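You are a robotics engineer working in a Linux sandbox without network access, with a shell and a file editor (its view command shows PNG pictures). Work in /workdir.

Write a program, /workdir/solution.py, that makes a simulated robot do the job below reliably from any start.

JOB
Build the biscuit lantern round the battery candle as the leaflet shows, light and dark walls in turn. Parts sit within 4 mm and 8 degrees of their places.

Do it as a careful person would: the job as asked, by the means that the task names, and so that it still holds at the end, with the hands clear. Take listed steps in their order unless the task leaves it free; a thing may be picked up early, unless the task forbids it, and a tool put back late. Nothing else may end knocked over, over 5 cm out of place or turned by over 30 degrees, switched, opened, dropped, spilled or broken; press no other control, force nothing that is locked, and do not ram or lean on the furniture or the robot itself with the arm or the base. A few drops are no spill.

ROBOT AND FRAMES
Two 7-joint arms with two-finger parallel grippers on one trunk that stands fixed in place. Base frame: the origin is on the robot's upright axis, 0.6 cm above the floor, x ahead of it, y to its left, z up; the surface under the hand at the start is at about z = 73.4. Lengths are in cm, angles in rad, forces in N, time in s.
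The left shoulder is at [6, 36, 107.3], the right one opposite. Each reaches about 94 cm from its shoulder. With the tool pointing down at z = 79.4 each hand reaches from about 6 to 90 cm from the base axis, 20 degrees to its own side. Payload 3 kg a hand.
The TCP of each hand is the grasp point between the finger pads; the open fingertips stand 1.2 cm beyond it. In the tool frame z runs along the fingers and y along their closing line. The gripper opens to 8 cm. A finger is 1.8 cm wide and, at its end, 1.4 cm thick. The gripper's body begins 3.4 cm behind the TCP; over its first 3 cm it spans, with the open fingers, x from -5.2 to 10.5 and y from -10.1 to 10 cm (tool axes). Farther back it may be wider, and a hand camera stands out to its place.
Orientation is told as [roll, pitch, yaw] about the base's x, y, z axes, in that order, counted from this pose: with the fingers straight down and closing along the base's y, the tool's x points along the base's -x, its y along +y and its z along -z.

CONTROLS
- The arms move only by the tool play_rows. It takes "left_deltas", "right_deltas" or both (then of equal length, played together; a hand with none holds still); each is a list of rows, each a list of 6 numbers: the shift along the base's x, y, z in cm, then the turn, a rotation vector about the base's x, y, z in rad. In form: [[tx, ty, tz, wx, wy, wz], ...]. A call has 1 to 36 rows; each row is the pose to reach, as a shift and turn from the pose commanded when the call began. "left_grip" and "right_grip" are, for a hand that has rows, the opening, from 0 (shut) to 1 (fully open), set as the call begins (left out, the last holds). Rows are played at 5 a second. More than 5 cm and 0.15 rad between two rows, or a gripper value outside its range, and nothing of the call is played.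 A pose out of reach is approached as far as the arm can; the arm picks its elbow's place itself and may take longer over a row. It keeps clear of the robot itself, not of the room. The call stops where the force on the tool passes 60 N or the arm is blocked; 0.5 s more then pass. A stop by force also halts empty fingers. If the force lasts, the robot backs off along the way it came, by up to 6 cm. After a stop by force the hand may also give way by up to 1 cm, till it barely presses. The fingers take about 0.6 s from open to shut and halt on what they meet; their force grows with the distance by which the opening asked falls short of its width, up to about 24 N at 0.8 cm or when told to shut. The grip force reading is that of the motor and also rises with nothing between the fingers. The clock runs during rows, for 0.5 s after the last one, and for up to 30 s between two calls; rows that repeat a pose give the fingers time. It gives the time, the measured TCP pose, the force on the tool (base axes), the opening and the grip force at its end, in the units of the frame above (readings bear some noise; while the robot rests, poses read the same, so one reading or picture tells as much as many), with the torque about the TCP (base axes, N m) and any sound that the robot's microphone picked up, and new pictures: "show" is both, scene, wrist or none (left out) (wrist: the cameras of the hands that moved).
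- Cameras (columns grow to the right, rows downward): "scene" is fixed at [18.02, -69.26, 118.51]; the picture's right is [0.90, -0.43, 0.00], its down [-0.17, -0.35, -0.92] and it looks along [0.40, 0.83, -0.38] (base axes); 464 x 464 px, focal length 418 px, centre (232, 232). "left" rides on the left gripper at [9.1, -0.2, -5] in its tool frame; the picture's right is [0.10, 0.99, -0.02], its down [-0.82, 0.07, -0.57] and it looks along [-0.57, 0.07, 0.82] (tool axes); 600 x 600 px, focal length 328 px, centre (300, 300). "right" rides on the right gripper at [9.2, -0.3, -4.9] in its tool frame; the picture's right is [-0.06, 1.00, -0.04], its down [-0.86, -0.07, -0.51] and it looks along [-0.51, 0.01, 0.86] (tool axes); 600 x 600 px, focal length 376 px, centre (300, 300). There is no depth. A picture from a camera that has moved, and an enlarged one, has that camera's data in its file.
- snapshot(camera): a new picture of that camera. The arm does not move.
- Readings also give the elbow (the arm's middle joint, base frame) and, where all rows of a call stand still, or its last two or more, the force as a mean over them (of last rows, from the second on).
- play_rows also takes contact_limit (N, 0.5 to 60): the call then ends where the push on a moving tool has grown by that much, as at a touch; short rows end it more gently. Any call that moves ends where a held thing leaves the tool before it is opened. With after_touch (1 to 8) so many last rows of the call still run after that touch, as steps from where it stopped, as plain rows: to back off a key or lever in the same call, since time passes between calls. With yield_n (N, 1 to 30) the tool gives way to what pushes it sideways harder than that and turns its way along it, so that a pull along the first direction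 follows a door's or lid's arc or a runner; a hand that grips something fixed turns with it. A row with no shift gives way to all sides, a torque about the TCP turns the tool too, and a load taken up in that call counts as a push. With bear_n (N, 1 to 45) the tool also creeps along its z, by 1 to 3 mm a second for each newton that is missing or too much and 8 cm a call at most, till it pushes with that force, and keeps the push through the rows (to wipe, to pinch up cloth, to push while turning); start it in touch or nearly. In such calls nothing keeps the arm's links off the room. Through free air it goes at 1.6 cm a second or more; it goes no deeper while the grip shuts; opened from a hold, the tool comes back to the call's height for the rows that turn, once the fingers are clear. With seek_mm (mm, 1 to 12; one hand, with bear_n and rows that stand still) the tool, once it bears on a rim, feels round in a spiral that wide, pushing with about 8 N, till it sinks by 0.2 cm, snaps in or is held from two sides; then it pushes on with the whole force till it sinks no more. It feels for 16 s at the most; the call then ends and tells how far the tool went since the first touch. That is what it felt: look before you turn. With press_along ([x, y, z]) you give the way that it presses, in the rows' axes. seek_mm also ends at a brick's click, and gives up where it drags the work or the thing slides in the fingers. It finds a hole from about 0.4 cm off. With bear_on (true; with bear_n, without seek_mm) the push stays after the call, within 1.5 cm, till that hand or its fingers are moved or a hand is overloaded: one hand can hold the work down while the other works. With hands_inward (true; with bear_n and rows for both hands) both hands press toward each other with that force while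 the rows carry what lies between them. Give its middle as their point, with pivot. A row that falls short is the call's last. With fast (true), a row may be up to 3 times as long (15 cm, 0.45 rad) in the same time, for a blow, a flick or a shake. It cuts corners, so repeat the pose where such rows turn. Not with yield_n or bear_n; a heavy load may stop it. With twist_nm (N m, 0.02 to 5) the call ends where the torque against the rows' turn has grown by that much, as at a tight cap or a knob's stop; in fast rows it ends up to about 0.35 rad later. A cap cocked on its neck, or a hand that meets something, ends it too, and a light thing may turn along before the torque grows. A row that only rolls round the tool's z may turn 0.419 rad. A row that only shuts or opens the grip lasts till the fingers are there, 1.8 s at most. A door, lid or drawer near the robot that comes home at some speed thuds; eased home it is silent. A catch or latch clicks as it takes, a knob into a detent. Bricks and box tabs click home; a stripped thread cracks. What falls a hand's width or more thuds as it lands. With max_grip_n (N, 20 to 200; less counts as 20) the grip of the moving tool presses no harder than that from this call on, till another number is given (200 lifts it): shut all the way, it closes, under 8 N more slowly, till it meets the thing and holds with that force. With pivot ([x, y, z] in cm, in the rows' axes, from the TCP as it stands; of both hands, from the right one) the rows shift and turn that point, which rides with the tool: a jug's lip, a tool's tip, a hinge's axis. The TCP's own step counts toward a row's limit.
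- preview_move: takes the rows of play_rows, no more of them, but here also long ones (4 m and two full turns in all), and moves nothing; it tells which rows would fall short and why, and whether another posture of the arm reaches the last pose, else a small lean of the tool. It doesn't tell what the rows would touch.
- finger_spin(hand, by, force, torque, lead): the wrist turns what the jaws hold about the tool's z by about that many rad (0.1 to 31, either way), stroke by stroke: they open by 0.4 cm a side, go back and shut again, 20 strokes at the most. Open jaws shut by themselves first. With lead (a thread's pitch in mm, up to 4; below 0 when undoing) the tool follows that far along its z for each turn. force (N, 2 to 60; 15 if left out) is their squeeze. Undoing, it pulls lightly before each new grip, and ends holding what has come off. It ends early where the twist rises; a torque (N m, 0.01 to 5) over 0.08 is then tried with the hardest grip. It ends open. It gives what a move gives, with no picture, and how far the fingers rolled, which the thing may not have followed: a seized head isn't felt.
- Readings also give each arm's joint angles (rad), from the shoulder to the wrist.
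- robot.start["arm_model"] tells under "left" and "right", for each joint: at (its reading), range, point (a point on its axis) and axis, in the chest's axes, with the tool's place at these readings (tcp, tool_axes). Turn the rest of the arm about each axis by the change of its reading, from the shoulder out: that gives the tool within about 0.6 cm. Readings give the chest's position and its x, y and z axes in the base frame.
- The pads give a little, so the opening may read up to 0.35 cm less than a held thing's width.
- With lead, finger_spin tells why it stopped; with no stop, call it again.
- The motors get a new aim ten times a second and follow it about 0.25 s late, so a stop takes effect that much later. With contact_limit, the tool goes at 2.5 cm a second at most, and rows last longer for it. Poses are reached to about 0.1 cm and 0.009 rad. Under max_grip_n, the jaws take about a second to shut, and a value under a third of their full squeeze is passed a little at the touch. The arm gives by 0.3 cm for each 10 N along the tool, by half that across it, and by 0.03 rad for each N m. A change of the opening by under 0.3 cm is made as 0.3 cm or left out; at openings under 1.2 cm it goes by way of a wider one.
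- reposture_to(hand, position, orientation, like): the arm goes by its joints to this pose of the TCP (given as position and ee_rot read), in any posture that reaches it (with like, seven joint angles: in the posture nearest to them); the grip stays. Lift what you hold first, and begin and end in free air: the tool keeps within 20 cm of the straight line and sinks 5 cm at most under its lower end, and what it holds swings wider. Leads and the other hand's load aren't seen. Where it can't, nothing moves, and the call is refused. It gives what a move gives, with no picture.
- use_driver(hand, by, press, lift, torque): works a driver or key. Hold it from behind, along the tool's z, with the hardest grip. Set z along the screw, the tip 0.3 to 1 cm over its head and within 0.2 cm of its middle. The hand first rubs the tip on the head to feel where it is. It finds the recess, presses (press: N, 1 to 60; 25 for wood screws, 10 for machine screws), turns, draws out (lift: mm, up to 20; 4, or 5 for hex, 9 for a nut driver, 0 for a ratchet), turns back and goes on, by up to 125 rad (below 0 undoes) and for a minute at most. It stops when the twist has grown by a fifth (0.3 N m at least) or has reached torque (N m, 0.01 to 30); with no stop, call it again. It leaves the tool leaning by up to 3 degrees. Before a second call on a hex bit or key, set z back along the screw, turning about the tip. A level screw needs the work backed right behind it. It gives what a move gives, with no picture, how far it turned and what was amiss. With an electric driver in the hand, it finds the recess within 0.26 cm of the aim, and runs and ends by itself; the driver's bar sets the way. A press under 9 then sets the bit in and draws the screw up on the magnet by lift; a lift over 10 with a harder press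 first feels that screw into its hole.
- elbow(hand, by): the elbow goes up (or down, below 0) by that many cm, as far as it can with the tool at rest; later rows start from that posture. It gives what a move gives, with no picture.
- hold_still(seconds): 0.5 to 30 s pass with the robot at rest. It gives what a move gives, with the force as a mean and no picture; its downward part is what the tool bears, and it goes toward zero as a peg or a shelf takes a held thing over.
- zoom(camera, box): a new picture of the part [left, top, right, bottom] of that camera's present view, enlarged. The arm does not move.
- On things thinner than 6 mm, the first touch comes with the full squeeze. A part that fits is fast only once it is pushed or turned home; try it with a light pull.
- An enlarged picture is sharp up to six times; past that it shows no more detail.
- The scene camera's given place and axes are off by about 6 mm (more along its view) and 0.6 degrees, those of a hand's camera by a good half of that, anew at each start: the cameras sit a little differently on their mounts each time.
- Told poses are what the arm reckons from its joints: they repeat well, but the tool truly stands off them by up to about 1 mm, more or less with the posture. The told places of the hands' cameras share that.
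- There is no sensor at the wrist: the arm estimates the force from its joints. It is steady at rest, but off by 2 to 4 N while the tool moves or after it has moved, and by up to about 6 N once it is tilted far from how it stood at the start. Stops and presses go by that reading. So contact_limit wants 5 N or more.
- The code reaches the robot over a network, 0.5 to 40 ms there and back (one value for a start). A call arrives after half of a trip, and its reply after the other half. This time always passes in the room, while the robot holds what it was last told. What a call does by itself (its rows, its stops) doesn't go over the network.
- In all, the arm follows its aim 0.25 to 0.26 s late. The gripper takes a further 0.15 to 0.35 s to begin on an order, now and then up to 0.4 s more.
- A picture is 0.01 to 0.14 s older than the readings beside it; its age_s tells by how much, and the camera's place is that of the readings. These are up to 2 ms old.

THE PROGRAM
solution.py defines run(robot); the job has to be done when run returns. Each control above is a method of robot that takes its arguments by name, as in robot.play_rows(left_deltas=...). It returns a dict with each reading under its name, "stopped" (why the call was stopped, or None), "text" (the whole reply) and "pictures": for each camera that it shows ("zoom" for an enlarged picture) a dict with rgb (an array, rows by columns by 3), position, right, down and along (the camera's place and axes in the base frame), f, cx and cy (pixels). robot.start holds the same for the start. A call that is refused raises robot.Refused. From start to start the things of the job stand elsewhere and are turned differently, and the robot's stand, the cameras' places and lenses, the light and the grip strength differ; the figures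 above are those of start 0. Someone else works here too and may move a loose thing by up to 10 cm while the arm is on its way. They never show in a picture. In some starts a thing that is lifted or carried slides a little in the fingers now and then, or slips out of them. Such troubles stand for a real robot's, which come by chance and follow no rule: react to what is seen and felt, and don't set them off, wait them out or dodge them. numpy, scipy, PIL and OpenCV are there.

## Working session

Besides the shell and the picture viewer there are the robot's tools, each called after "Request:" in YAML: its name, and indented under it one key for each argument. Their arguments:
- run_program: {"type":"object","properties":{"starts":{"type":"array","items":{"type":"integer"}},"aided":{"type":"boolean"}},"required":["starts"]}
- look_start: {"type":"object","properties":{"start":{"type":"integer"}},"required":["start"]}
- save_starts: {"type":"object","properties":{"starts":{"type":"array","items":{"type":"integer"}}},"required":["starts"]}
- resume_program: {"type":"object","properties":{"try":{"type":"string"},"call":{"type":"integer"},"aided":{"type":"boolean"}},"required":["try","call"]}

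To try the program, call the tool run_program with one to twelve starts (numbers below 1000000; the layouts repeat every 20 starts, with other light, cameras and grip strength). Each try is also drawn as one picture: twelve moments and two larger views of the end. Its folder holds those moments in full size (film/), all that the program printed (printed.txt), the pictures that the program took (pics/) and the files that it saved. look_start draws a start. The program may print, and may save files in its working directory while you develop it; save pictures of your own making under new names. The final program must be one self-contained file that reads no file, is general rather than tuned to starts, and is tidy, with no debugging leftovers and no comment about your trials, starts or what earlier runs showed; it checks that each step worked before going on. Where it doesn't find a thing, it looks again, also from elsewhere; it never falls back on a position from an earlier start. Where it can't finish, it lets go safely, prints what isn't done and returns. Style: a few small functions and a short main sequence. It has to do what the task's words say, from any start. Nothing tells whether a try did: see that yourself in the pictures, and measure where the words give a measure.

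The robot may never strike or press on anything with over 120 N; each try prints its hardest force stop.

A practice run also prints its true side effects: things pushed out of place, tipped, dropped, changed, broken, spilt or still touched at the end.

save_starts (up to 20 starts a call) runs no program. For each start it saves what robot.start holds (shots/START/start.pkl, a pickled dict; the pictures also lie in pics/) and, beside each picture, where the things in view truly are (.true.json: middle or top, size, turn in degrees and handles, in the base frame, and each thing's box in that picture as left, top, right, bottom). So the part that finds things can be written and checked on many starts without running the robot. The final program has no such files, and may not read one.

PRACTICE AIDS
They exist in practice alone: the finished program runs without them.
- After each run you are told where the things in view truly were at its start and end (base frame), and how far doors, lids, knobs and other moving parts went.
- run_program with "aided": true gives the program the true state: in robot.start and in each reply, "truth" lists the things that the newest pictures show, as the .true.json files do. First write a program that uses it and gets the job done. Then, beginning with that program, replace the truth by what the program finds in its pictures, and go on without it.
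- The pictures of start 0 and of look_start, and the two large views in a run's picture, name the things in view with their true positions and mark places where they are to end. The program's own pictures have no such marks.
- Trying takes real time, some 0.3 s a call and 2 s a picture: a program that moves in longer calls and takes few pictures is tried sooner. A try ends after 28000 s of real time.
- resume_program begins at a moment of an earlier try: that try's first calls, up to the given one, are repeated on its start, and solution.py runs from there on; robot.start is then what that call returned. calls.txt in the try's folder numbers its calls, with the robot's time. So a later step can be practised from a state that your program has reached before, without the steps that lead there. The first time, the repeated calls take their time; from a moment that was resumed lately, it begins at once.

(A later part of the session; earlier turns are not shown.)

Request:
run_program:
  starts: [910,911,912,913,914,915,916,917,918,919]

```text
start 910: the program ran to its end; ended at 961 s after 611 calls; force stops 0; side effects: none; picture: runs/036_start910/film.png
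truly, at the start (base frame, cm): battery candle middle [59.7, 21.4, 77.4], turned -102.0 degrees; star wall middle [79.0, 17.0, 79.9], turned 89.0 degrees; arch wall middle [69.4, 27.3, 79.9], turned 70.0 degrees; star wall middle [62.8, 24.5, 79.9], turned -88.0 degrees; arch wall middle [64.1, 17.3, 79.9], turned 89.0 degrees; star wall middle [79.2, 25.2, 79.9], turned 89.0 degrees; arch wall middle [71.5, 17.2, 79.9], turned -91.0 degrees; lantern roof middle [83.1, -21.2, 78.9], turned -142.0 degrees; large ring biscuit middle [66.9, -16.3, 76.4], turned 8.0 degrees; small ring biscuit middle [64.4, -25.9, 76.4], turned -145.0 degrees; meringue dome middle [54.1, -9.9, 76.3], turned -66.0 degrees; crescent topper middle [60.0, -20.8, 78.6], turned -73.0 degrees; cookie pack middle [61.8, -35.3, 78.9], turned -41.0 degrees; lantern base middle [73.6, 2.0, 77.2], turned -91.0 degrees; wooden parts board middle [71.7, 2.1, 75.9], turned -91.0 degrees; folded teal t-shirt middle [74.1, 51.1, 77.6], turned -90.0 degrees
truly, at the end (base frame, cm): battery candle middle [73.6, 2.0, 79.2], turned 125.0 degrees; star wall middle [69.1, 2.0, 81.7], turned 90.0 degrees; arch wall middle [71.2, -1.9, 81.7], turned -31.0 degrees; star wall middle [75.9, 5.8, 81.7], turned -31.0 degrees; arch wall middle [71.4, 5.9, 81.7], turned -151.0 degrees; star wall middle [75.8, -1.9, 81.7], turned -151.0 degrees; arch wall middle [78.0, 1.9, 81.7], turned -91.0 degrees; lantern roof middle [73.5, 2.0, 88.2], turned -31.0 degrees; large ring biscuit middle [73.6, 2.0, 87.0], turned 53.0 degrees; small ring biscuit middle [73.5, 1.9, 88.2], turned -42.0 degrees; meringue dome middle [73.5, 2.0, 89.9], turned -152.0 degrees; crescent topper middle [73.6, 2.1, 91.9], turned 89.0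 degrees; cookie pack middle [56.3, -45.2, 76.5], turned -107.0 degrees; cookie pack middle [61.8, -35.3, 78.9], turned -41.0 degrees; brown carton left bottom flap middle [58.1, -61.2, 75.7], turned to 0.0 degrees (shut 90.0, open 0.0); brown carton front bottom flap middle [57.6, -64.7, 75.1], turned to 0.0 degrees (shut 90.0, open 0.0)
truly, parts that move: brown carton left bottom flap turns from 90 (shut) to 0 (open) degrees: 0 at the start, 0 to 0 on the way, 0 at the end; brown carton front bottom flap turns from 90 (shut) to 0 (open) degrees: 0 at the start, 0 to 0 on the way, 0 at the end
The lantern is built.

start 911: the program ran to its end; ended at 1184 s after 807 calls; force stops 0; side effects: none; picture: runs/036_start911/film.png
truly, at the start (base frame, cm): battery candle middle [58.4, -4.1, 76.2], turned -47.0 degrees; star wall middle [76.6, 21.0, 78.6], turned 85.0 degrees; arch wall middle [69.2, 21.6, 78.6], turned 85.0 degrees; star wall middle [66.5, 15.5, 78.6], turned -103.0 degrees; arch wall middle [59.2, 22.7, 78.6], turned 101.0 degrees; star wall middle [63.0, 12.3, 78.6], turned 95.0 degrees; arch wall middle [74.2, 12.6, 78.6], turned 81.0 degrees; lantern roof middle [73.5, -30.2, 77.6], turned -12.0 degrees; large ring biscuit middle [49.4, -3.3, 74.7], turned -99.0 degrees; small ring biscuit middle [57.0, 1.0, 75.1], turned 41.0 degrees; meringue dome middle [80.0, 20.1, 75.6], turned -69.0 degrees; crescent topper middle [55.0, -24.6, 77.4], turned -170.0 degrees; cookie pack middle [58.6, -43.1, 75.2], turned -91.0 degrees; cookie pack middle [48.7, -49.3, 75.2], turned -135.0 degrees; lantern base middle [69.5, -1.8, 75.9], turned -95.0 degrees; wooden parts board middle [67.6, -1.6, 74.6], turned -95.0 degrees
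truly, at the end (base frame, cm): battery candle middle [69.5, -1.7, 77.9], turned 44.0 degrees; star wall middle [72.1, 1.9, 80.4], turned 145.0 degrees; arch wall middle [67.6, 2.3, 80.4], turned -155.0 degrees; star wall middle [71.4, -5.9, 80.4], turned 25.0 degrees; arch wall middle [66.9, -5.4, 80.4], turned 145.0 degrees; star wall middle [65.0, -1.3, 80.4], turned 85.0 degrees; arch wall middle [74.0, -2.1, 80.4], turned 85.0 degrees; lantern roof middle [69.4, -1.7, 86.9], turned 85.0 degrees; large ring biscuit middle [69.5, -1.7, 85.7], turned -96.0 degrees; small ring biscuit middle [69.4, -1.8, 87.0], turned 55.0 degrees; meringue dome middle [69.5, -1.7, 88.6], turned -57.0 degrees; crescent topper middle [69.4, -1.8, 90.6], turned -96.0 degrees; cookie pack middle [48.7, -49.3, 75.2], turned -135.0 degrees; cookie pack middle [58.6, -43.1, 75.2], turned -91.0 degrees; brown carton left bottom flap middle [49.6, -63.7, 74.5], turned to 0.0 degrees (shut 90.0, open 0.0); cookie pack middle [66.1, -52.2, 76.0], turned -131.0 degrees
truly, parts that move: brown carton left bottom flap turns from 90 (shut) to 0 (open) degrees: 0 at the start, 0 to 0 on the way, 0 at the end
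Trouble: the right arm stopped: stopped in row 11 (right hand): the force on the tool changed by as much as was asked; the commanded pose now lies on the row's line, as far along as the tool got
The lantern is built.

start 912: the program ran to its end; ended at 1060 s after 727 calls; force stops 0; side effects: none; picture: runs/036_start912/film.png
truly, at the start (base frame, cm): battery candle middle [52.8, 1.5, 77.7], turned 114.0 degrees; star wall middle [61.3, 34.2, 80.3], turned -82.0 degrees; arch wall middle [51.8, 35.5, 80.3], turned -87.0 degrees; star wall middle [58.2, 27.1, 80.3], turned -81.0 degrees; arch wall middle [52.2, 26.8, 80.3], turned 93.0 degrees; star wall middle [66.2, 36.8, 80.3], turned 93.0 degrees; arch wall middle [68.2, 27.6, 80.3], turned 93.0 degrees; lantern roof middle [75.2, -14.0, 79.2], turned -12.0 degrees; large ring biscuit middle [60.5, -18.6, 76.6], turned 61.0 degrees; small ring biscuit middle [57.7, -6.8, 76.6], turned -18.0 degrees; meringue dome middle [48.2, -4.9, 77.0], turned -109.0 degrees; crescent topper middle [49.7, -17.5, 79.0], turned 16.0 degrees; cookie pack middle [56.4, -26.9, 79.1], turned -101.0 degrees; cookie pack middle [73.0, -26.9, 76.6], turned -98.0 degrees; lantern base middle [63.5, 11.2, 77.4], turned -87.0 degrees; cookie pack middle [63.7, -36.0, 76.6], turned -86.0 degrees
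truly, at the end (base frame, cm): battery candle middle [63.4, 11.2, 79.6], turned 84.0 degrees; star wall middle [66.0, 7.1, 82.2], turned 32.0 degrees; arch wall middle [61.3, 6.9, 82.2], turned -27.0 degrees; star wall middle [58.6, 10.9, 82.2], turned -87.0 degrees; arch wall middle [68.3, 11.5, 82.2], turned 93.0 degrees; star wall middle [65.6, 15.4, 82.2], turned 153.0 degrees; arch wall middle [60.9, 15.2, 82.2], turned -147.0 degrees; lantern roof middle [63.5, 11.1, 89.2], turned 93.0 degrees; large ring biscuit middle [63.5, 11.1, 88.0], turned 165.0 degrees; small ring biscuit middle [63.4, 11.1, 89.3], turned -20.0 degrees; meringue dome middle [63.5, 11.1, 91.0], turned -138.0 degrees; crescent topper middle [63.4, 11.0, 93.1], turned 92.0 degrees; cookie pack middle [50.9, -39.8, 76.6], turned -84.0 degrees; brown carton left bottom flap middle [47.4, -54.5, 75.8], turned to 0.0 degrees (shut 90.0, open 0.0); brown carton front bottom flap middle [47.5, -58.1, 75.1], turned to 0.0 degrees (shut 90.0, open 0.0); brown carton left wall middle [55.8, -53.4, 75.8], turned to 2.0 degrees (shut 90.0, open 0.0)
truly, parts that move: brown carton left bottom flap turns from 90 (shut) to 0 (open) degrees: 0 at the start, 0 to 0 on the way, 0 at the end; brown carton front bottom flap turns from 90 (shut) to 0 (open) degrees: 0 at the start, 0 to 0 on the way, 0 at the end; brown carton left wall turns from 90 (shut) to 0 (open) degrees: 2 at the start, 2 to 2 on the way, 2 at the end
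Trouble: the star wall does not sit right
The lantern is built.

start 913: the program ran to its end; ended at 1083 s after 769 calls; force stops 0; side effects: none; picture: runs/036_start913/film.png
truly, at the start (base frame, cm): battery candle middle [53.3, 19.9, 76.1], turned 23.0 degrees; star wall middle [67.1, 22.2, 78.7], turned -101.0 degrees; arch wall middle [69.8, 27.3, 78.7], turned 83.0 degrees; star wall middle [76.6, 21.0, 78.7], turned -88.0 degrees; arch wall middle [60.8, 20.5, 78.7], turned 92.0 degrees; star wall middle [77.9, 28.5, 78.7], turned 100.0 degrees; arch wall middle [58.6, 31.2, 78.7], turned 87.0 degrees; lantern roof middle [80.1, -13.6, 77.6], turned -92.0 degrees; large ring biscuit middle [59.4, -10.6, 75.0], turned -9.0 degrees; small ring biscuit middle [52.7, -18.5, 74.7], turned -75.0 degrees; meringue dome middle [51.9, -7.9, 74.9], turned 162.0 degrees; crescent topper middle [56.0, -22.5, 77.3], turned 139.0 degrees; cookie pack middle [63.3, -34.0, 75.0], turned -110.0 degrees; cookie pack middle [57.7, -42.1, 75.0], turned -110.0 degrees; folded teal t-shirt middle [69.5, 53.9, 76.1], turned -87.0 degrees; lantern base middle [71.8, 4.8, 75.8], turned -88.0 degrees
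truly, at the end (base frame, cm): battery candle middle [71.8, 4.8, 77.9], turned -8.0 degrees; star wall middle [67.0, 4.6, 80.5], turned -88.0 degrees; arch wall middle [69.3, 8.8, 80.5], turned -148.0 degrees; star wall middle [74.3, 0.8, 80.5], turned 33.0 degrees; arch wall middle [76.5, 5.0, 80.5], turned 92.0 degrees; star wall middle [74.0, 9.0, 80.5], turned 153.0 degrees; arch wall middle [69.5, 0.6, 80.5], turned 152.0 degrees; lantern roof middle [71.8, 4.8, 87.5], turned -87.0 degrees; large ring biscuit middle [71.8, 4.9, 86.2], turned 3.0 degrees; small ring biscuit middle [71.8, 4.9, 87.5], turned -55.0 degrees; meringue dome middle [71.8, 4.8, 89.2], turned 164.0 degrees; crescent topper middle [71.8, 4.7, 91.3], turned -87.0 degrees; cookie pack middle [57.7, -42.1, 75.0], turned -110.0 degrees; cookie pack middle [63.3, -34.0, 75.0], turned -110.0 degrees; brown carton left bottom flap middle [59.6, -59.1, 74.2], turned to 0.0 degrees (shut 90.0, open 0.0); brown carton front bottom flap middle [59.3, -62.6, 73.5], turned to 0.0 degrees (shut 90.0, open 0.0)
truly, parts that move: brown carton left bottom flap turns from 90 (shut) to 0 (open) degrees: 0 at the start, 0 to 0 on the way, 0 at the end; brown carton front bottom flap turns from 90 (shut) to 0 (open) degrees: 0 at the start, 0 to 0 on the way, 0 at the end
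The lantern is built.

start 914: the program ran to its end; ended at 951 s after 645 calls; force stops 0; side effects: none; picture: runs/036_start914/film.png
truly, at the start (base frame, cm): battery candle middle [48.5, 19.1, 74.7], turned 68.0 degrees; star wall middle [56.6, 27.0, 78.2], turned 92.0 degrees; arch wall middle [66.1, 37.3, 78.2], turned 84.0 degrees; star wall middle [72.7, 30.3, 78.2], turned 97.0 degrees; arch wall middle [55.3, 36.8, 78.2], turned 98.0 degrees; star wall middle [69.4, 37.3, 78.2], turned 114.0 degrees; arch wall middle [65.4, 29.5, 78.2], turned 97.0 degrees; lantern roof middle [80.0, -5.9, 77.2], turned -47.0 degrees; large ring biscuit middle [59.9, 1.8, 74.8], turned 92.0 degrees; small ring biscuit middle [56.0, 11.2, 74.8], turned -139.0 degrees; meringue dome middle [49.8, 11.7, 74.1], turned -64.0 degrees; crescent topper middle [57.2, -12.8, 77.0], turned -139.0 degrees; lantern base middle [69.4, 14.8, 75.6], turned -83.0 degrees; wooden parts board middle [67.5, 14.6, 74.3], turned -83.0 degrees; cookie pack middle [64.0, -24.8, 75.9], turned 35.0 degrees; cookie pack middle [82.3, -20.6, 74.9], turned -68.0 degrees
truly, at the end (base frame, cm): battery candle middle [69.3, 14.8, 77.5], turned -7.0 degrees; star wall middle [72.0, 11.2, 80.0], turned -144.0 degrees; arch wall middle [67.6, 10.7, 80.0], turned -24.0 degrees; star wall middle [71.1, 18.9, 80.0], turned 156.0 degrees; arch wall middle [66.7, 18.4, 80.0], turned -143.0 degrees; star wall middle [64.9, 14.3, 80.0], turned 96.0 degrees; arch wall middle [73.8, 15.3, 80.0], turned 96.0 degrees; lantern roof middle [69.3, 14.8, 86.5], turned 36.0 degrees; large ring biscuit middle [69.3, 14.8, 85.3], turned 65.0 degrees; small ring biscuit middle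 [69.3, 14.8, 86.5], turned -125.0 degrees; meringue dome middle [69.3, 14.8, 88.1], turned -65.0 degrees; crescent topper middle [69.4, 14.8, 90.1], turned -83.0 degrees; cookie pack middle [58.8, -35.7, 77.5], turned -70.0 degrees; brown carton left bottom flap middle [57.1, -52.7, 74.1], turned to 0.0 degrees (shut 90.0, open 0.0); brown carton front bottom flap middle [58.0, -56.2, 73.4], turned to 0.0 degrees (shut 90.0, open 0.0); brown carton left wall middle [65.0, -49.7, 74.1], turned to 2.0 degrees (shut 90.0, open 0.0)
truly, parts that move: brown carton left wall turns from 90 (shut) to 0 (open) degrees: 2 at the start, 2 to 2 on the way, 2 at the end; brown carton left bottom flap turns from 90 (shut) to 0 (open) degrees: 0 at the start, 0 to 0 on the way, 0 at the end; brown carton front bottom flap turns from 90 (shut) to 0 (open) degrees: 0 at the start, 0 to 0 on the way, 0 at the end
The lantern is built.

start 915: the program ran to its end; ended at 1016 s after 661 calls; force stops 0; side effects: none; picture: runs/036_start915/film.png
truly, at the start (base frame, cm): battery candle middle [63.7, 20.0, 76.2], turned 76.0 degrees; star wall middle [75.0, 12.5, 78.8], turned -92.0 degrees; arch wall middle [68.9, 20.6, 78.8], turned 80.0 degrees; star wall middle [65.5, 10.8, 78.8], turned 93.0 degrees; arch wall middle [59.6, 21.6, 78.8], turned 88.0 degrees; star wall middle [74.0, 21.7, 78.8], turned 89.0 degrees; arch wall middle [56.9, 14.5, 78.8], turned -82.0 degrees; lantern roof middle [74.1, -19.8, 77.8], turned -170.0 degrees; large ring biscuit middle [54.5, 2.8, 75.2], turned 9.0 degrees; small ring biscuit middle [55.4, -13.6, 75.2], turned -146.0 degrees; meringue dome middle [48.0, -20.7, 75.0], turned -165.0 degrees; crescent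 topper middle [53.2, -30.2, 77.5], turned -47.0 degrees; folded teal t-shirt middle [70.3, 45.9, 76.3], turned -91.0 degrees; folded teal t-shirt middle [70.9, 45.1, 74.3], turned -93.0 degrees; cookie pack middle [56.9, -40.9, 75.9], turned 47.0 degrees; lantern base middle [69.1, -3.2, 76.0], turned -92.0 degrees
truly, at the end (base frame, cm): 
Trouble: the roof has moved
The lantern is built.

start 916: the program ran to its end; ended at 1189 s after 812 calls; force stops 0; side effects: none; picture: runs/036_start916/film.png
truly, at the start (base frame, cm): battery candle middle [68.7, -1.6, 76.6], turned -129.0 degrees; star wall middle [64.8, 25.3, 79.1], turned -109.0 degrees; arch wall middle [76.7, 36.7, 79.1], turned 88.0 degrees; star wall middle [72.3, 25.7, 79.1], turned 82.0 degrees; arch wall middle [60.7, 35.5, 79.1], turned -107.0 degrees; star wall middle [69.0, 36.4, 79.1], turned 73.0 degrees; arch wall middle [78.1, 26.9, 79.1], turned 88.0 degrees; lantern roof middle [77.4, -14.9, 78.1], turned 112.0 degrees; large ring biscuit middle [59.7, 0.9, 75.5], turned 15.0 degrees; small ring biscuit middle [63.1, -8.1, 75.5], turned -38.0 degrees; meringue dome middle [61.4, -18.6, 75.4], turned -113.0 degrees; crescent topper middle [54.2, -12.5, 77.8], turned 93.0 degrees; cookie pack middle [62.1, -27.9, 75.7], turned -96.0 degrees; cookie pack middle [77.7, -28.8, 77.9], turned -98.0 degrees; cookie pack middle [55.2, -34.8, 75.7], turned -131.0 degrees; cookie pack middle [66.8, -39.0, 75.7], turned -92.0 degrees
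truly, at the end (base frame, cm): battery candle middle [72.2, 11.7, 78.4], turned -103.0 degrees; star wall middle [74.2, 7.5, 80.9], turned -153.0 degrees; arch wall middle [70.1, 15.7, 80.9], turned 27.0 degrees; star wall middle [67.6, 11.8, 80.9], turned 87.0 degrees; arch wall middle [69.7, 7.8, 80.9], turned 147.0 degrees; star wall middle [74.6, 15.5, 80.9], turned -33.0 degrees; arch wall middle [76.7, 11.5, 80.9], turned 87.0 degrees; lantern roof middle [72.1, 11.6, 87.6], turned -152.0 degrees; large ring biscuit middle [72.2, 11.6, 86.4], turned -1.0 degrees; small ring biscuit middle [72.1, 11.6, 87.6], turned -37.0 degrees; meringue dome middle [72.1, 11.6, 89.3], turned 53.0 degrees; crescent topper middle [72.1, 11.6, 91.3], turned 87.0 degrees; cookie pack middle [55.2, -34.8, 75.7], turned -131.0 degrees; brown carton front bottom flap middle [57.0, -54.3, 74.2], turned to 0.0 degrees (shut 90.0, open 0.0); brown carton left bottom flap middle [59.6, -51.9, 74.8], turned to 0.0 degrees (shut 90.0, open 0.0); brown carton back bottom flap middle [46.9, -65.4, 75.1], turned to 0.0 degrees (shut 90.0, open 0.0)
truly, parts that move: brown carton front bottom flap turns from 90 (shut) to 0 (open) degrees: 0 at the start, 0 to 0 on the way, 0 at the end; brown carton left bottom flap turns from 90 (shut) to 0 (open) degrees: 0 at the start, 0 to 0 on the way, 0 at the end; brown carton back bottom flap turns from 90 (shut) to 0 (open) degrees: 0 at the start, 0 to 0 on the way, 0 at the end
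The lantern is built.

start 917: the program ran to its end; ended at 1068 s after 728 calls; force stops 0; side effects: none; picture: runs/036_start917/film.png
truly, at the start (base frame, cm): battery candle middle [58.8, 11.3, 77.9], turned 25.0 degrees; star wall middle [67.2, 11.6, 80.5], turned -95.0 degrees; arch wall middle [73.9, 20.6, 80.5], turned 72.0 degrees; star wall middle [84.4, 7.9, 80.5], turned 72.0 degrees; arch wall middle [75.1, 10.8, 80.5], turned 85.0 degrees; star wall middle [82.0, 20.0, 80.5], turned 94.0 degrees; arch wall middle [69.6, 19.2, 80.5], turned -110.0 degrees; lantern roof middle [82.8, -22.5, 79.4], turned -36.0 degrees; large ring biscuit middle [87.1, -12.7, 76.8], turned -156.0 degrees; small ring biscuit middle [71.6, -24.8, 76.8], turned 12.0 degrees; meringue dome middle [71.8, 7.2, 77.2], turned -44.0 degrees; crescent topper middle [60.5, -29.2, 79.1], turned -31.0 degrees; cookie pack middle [61.0, -43.7, 76.8], turned -82.0 degrees; lantern base middle [76.1, -5.5, 77.6], turned -95.0 degrees; wooden parts board middle [74.1, -5.3, 76.2], turned -95.0 degrees; cookie pack middle [77.6, -44.7, 76.8], turned -121.0 degrees
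truly, at the end (base frame, cm): battery candle middle [76.0, -5.5, 79.8], turned 57.0 degrees; star wall middle [78.1, -9.8, 82.4], turned -156.0 degrees; arch wall middle [80.8, -6.0, 82.4], turned 85.0 degrees; star wall middle [78.8, -1.6, 82.4], turned 145.0 degrees; arch wall middle [74.1, -1.1, 82.4], turned -155.0 degrees; star wall middle [71.3, -5.0, 82.4], turned 85.0 degrees; arch wall middle [73.3, -9.4, 82.4], turned 145.0 degrees; lantern roof middle [76.1, -5.5, 89.4], turned -35.0 degrees; large ring biscuit middle [76.1, -5.4, 88.1], turned 30.0 degrees; small ring biscuit middle [76.1, -5.4, 89.4], turned 41.0 degrees; meringue dome middle [76.1, -5.5, 91.2], turned 47.0 degrees; crescent topper middle [76.1, -5.5, 93.3], turned 84.0 degrees; cookie pack middle [57.1, -52.9, 76.8], turned -92.0 degrees; cookie pack middle [61.0, -43.7, 76.8], turned -82.0 degrees; brown carton left bottom flap middle [55.7, -67.3, 76.0], turned to 0.0 degrees (shut 90.0, open 0.0); cookie pack middle [69.0, -54.0, 76.8], turned -97.0 degrees
truly, parts that move: brown carton left bottom flap turns from 90 (shut) to 0 (open) degrees: 0 at the start, 0 to 0 on the way, 0 at the end
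The lantern is built.

start 918: the program ran to its end; ended at 953 s after 653 calls; force stops 0; side effects: none; picture: runs/036_start918/film.png
truly, at the start (base frame, cm): battery candle middle [49.4, -12.7, 75.7], turned 177.0 degrees; star wall middle [72.7, 19.1, 78.9], turned 90.0 degrees; arch wall middle [66.6, 28.3, 78.9], turned 92.0 degrees; star wall middle [57.4, 18.7, 78.9], turned 97.0 degrees; arch wall middle [65.2, 21.0, 78.9], turned 100.0 degrees; star wall middle [71.7, 28.7, 78.9], turned 86.0 degrees; arch wall middle [56.4, 28.6, 78.9], turned 79.0 degrees; lantern roof middle [77.9, -16.9, 77.8], turned -39.0 degrees; large ring biscuit middle [53.8, -2.9, 75.2], turned 98.0 degrees; small ring biscuit middle [50.6, -25.3, 74.8], turned 39.0 degrees; meringue dome middle [56.1, -14.7, 75.7], turned -64.0 degrees; crescent topper middle [53.7, -22.2, 77.6], turned -30.0 degrees; cookie pack middle [58.2, -36.1, 77.6], turned -80.0 degrees; cookie pack middle [69.5, -43.9, 77.6], turned -83.0 degrees; cookie pack middle [54.8, -46.9, 76.1], turned 91.0 degrees; cookie pack middle [76.1, -35.4, 75.3], turned -91.0 degrees
truly, at the end (base frame, cm): star wall middle [72.3, -0.2, 80.8], turned -148.0 degrees; arch wall middle [67.6, -0.4, 80.8], turned 152.0 degrees; star wall middle [65.1, 3.6, 80.8], turned 92.0 degrees; arch wall middle [74.6, 3.9, 80.8], turned 92.0 degrees; star wall middle [72.0, 8.0, 80.8], turned 152.0 degrees; arch wall middle [67.3, 7.8, 80.8], turned 32.0 degrees; lantern roof middle [69.8, 3.8, 87.7], turned -29.0 degrees; large ring biscuit middle [69.8, 3.8, 86.4], turned 102.0 degrees; small ring biscuit middle [69.7, 3.8, 87.7], turned 51.0 degrees; meringue dome middle [69.7, 3.8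, 89.4], turned 11.0 degrees; crescent topper middle [69.7, 3.9, 91.6], turned 92.0 degrees; cookie pack middle [54.8, -46.9, 76.1], turned 91.0 degrees; cookie pack middle [58.2, -36.1, 77.6], turned -80.0 degrees; brown carton left bottom flap middle [51.7, -63.6, 74.4], turned to 0.0 degrees (shut 90.0, open 0.0); cookie pack middle [69.5, -43.9, 77.6], turned -83.0 degrees; folded teal t-shirt middle [67.8, 52.8, 76.3], turned -87.0 degrees
truly, parts that move: brown carton left bottom flap turns from 90 (shut) to 0 (open) degrees: 0 at the start, 0 to 0 on the way, 0 at the end
The lantern is built.

start 919: the program ran to its end; ended at 949 s after 663 calls; force stops 0; side effects: none; picture: runs/036_start919/film.png
truly, at the start (base frame, cm): battery candle middle [56.4, -9.2, 77.5], turned 87.0 degrees; star wall middle [62.9, 25.1, 80.1], turned -92.0 degrees; arch wall middle [73.4, 33.0, 80.1], turned 86.0 degrees; star wall middle [57.1, 25.5, 80.1], turned 86.0 degrees; arch wall middle [56.0, 35.4, 80.1], turned -104.0 degrees; star wall middle [65.5, 33.6, 80.1], turned 86.0 degrees; arch wall middle [74.4, 23.5, 80.1], turned 68.0 degrees; lantern roof middle [74.2, -20.6, 79.0], turned -42.0 degrees; large ring biscuit middle [50.2, -7.7, 76.4], turned 89.0 degrees; small ring biscuit middle [45.3, 4.0, 75.9], turned 46.0 degrees; meringue dome middle [77.7, 27.8, 76.8], turned -73.0 degrees; crescent topper middle [50.0, -18.1, 78.7], turned -22.0 degrees; cookie pack middle [51.8, -28.3, 76.3], turned -113.0 degrees; lantern base middle [66.2, 8.9, 77.2], turned -94.0 degrees; wooden parts board middle [64.2, 9.0, 75.8], turned -94.0 degrees; cookie pack middle [46.0, -37.1, 76.3], turned -72.0 degrees
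truly, at the end (base frame, cm): battery candle middle [66.2, 8.9, 79.3], turned 131.0 degrees; star wall middle [61.5, 9.2, 81.9], turned -95.0 degrees; arch wall middle [64.2, 13.1, 81.9], turned 25.0 degrees; star wall middle [68.2, 4.5, 81.9], turned -155.0 degrees; arch wall middle [63.5, 4.9, 81.9], turned 145.0 degrees; star wall middle [68.8, 12.7, 81.9], turned -35.0 degrees; arch wall middle [70.9, 8.5, 81.9], turned 85.0 degrees; lantern roof middle [66.1, 8.8, 88.8], turned -94.0 degrees; large ring biscuit middle [66.1, 8.8, 87.6], turned 86.0 degrees; small ring biscuit middle [66.2, 8.7, 88.9], turned 29.0 degrees; meringue dome middle [66.0, 8.8, 90.6], turned -73.0 degrees; crescent topper middle [66.1, 8.7, 92.7], turned 86.0 degrees; cookie pack middle [46.0, -37.1, 76.3], turned -72.0 degrees; brown carton left bottom flap middle [47.0, -53.3, 75.6], turned to 0.0 degrees (shut 90.0, open 0.0); brown carton front bottom flap middle [46.4, -56.8, 75.0], turned to 0.0 degrees (shut 90.0, open 0.0); brown carton left wall middle [55.5, -54.0, 75.6], turned to 2.0 degrees (shut 90.0, open 0.0)
truly, parts that move: brown carton left bottom flap turns from 90 (shut) to 0 (open) degrees: 0 at the start, 0 to 0 on the way, 0 at the end; brown carton front bottom flap turns from 90 (shut) to 0 (open) degrees: 0 at the start, 0 to 0 on the way, 0 at the end; brown carton left wall turns from 90 (shut) to 0 (open) degrees: 2 at the start, 2 to 2 on the way, 2 at the end
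The lantern is built.
```

```bash
cd /workdir; ls runs/036_start915/film; ls runs/036_start915/pics | tail -6; cat > ends.py <<'E'
import sys,glob
from PIL import Image,ImageDraw
R=sorted(glob.glob(f'runs/{sys.argv[1]}_*'))
W=Image.new('RGB',(5*380,2*380))
for i,r in enumerate(R):
    f=sorted(glob.glob(r+'/pics/*.png'))[-2]
    im=Image.open(f).convert('RGB').resize((380,380));ImageDraw.Draw(im).text((4,4),r[-3:],fill='yellow');W.paste(im,(i%5*380,i//5*380))
W.save(f'v/ends{sys.argv[1]}.jpg',quality=90)
E
python3 ends.py 036
```

```text
00_0s.png
01_37s.png
02_77s.png
03_120s.png
04_172s.png
05_240s.png
06_331s.png
07_460s.png
08_638s.png
09_749s.png
10_878s.png
11_1016s.png
701_zoom.json
701_zoom.png
704_zoom.json
704_zoom.png
705_zoom.json
705_zoom.png
```

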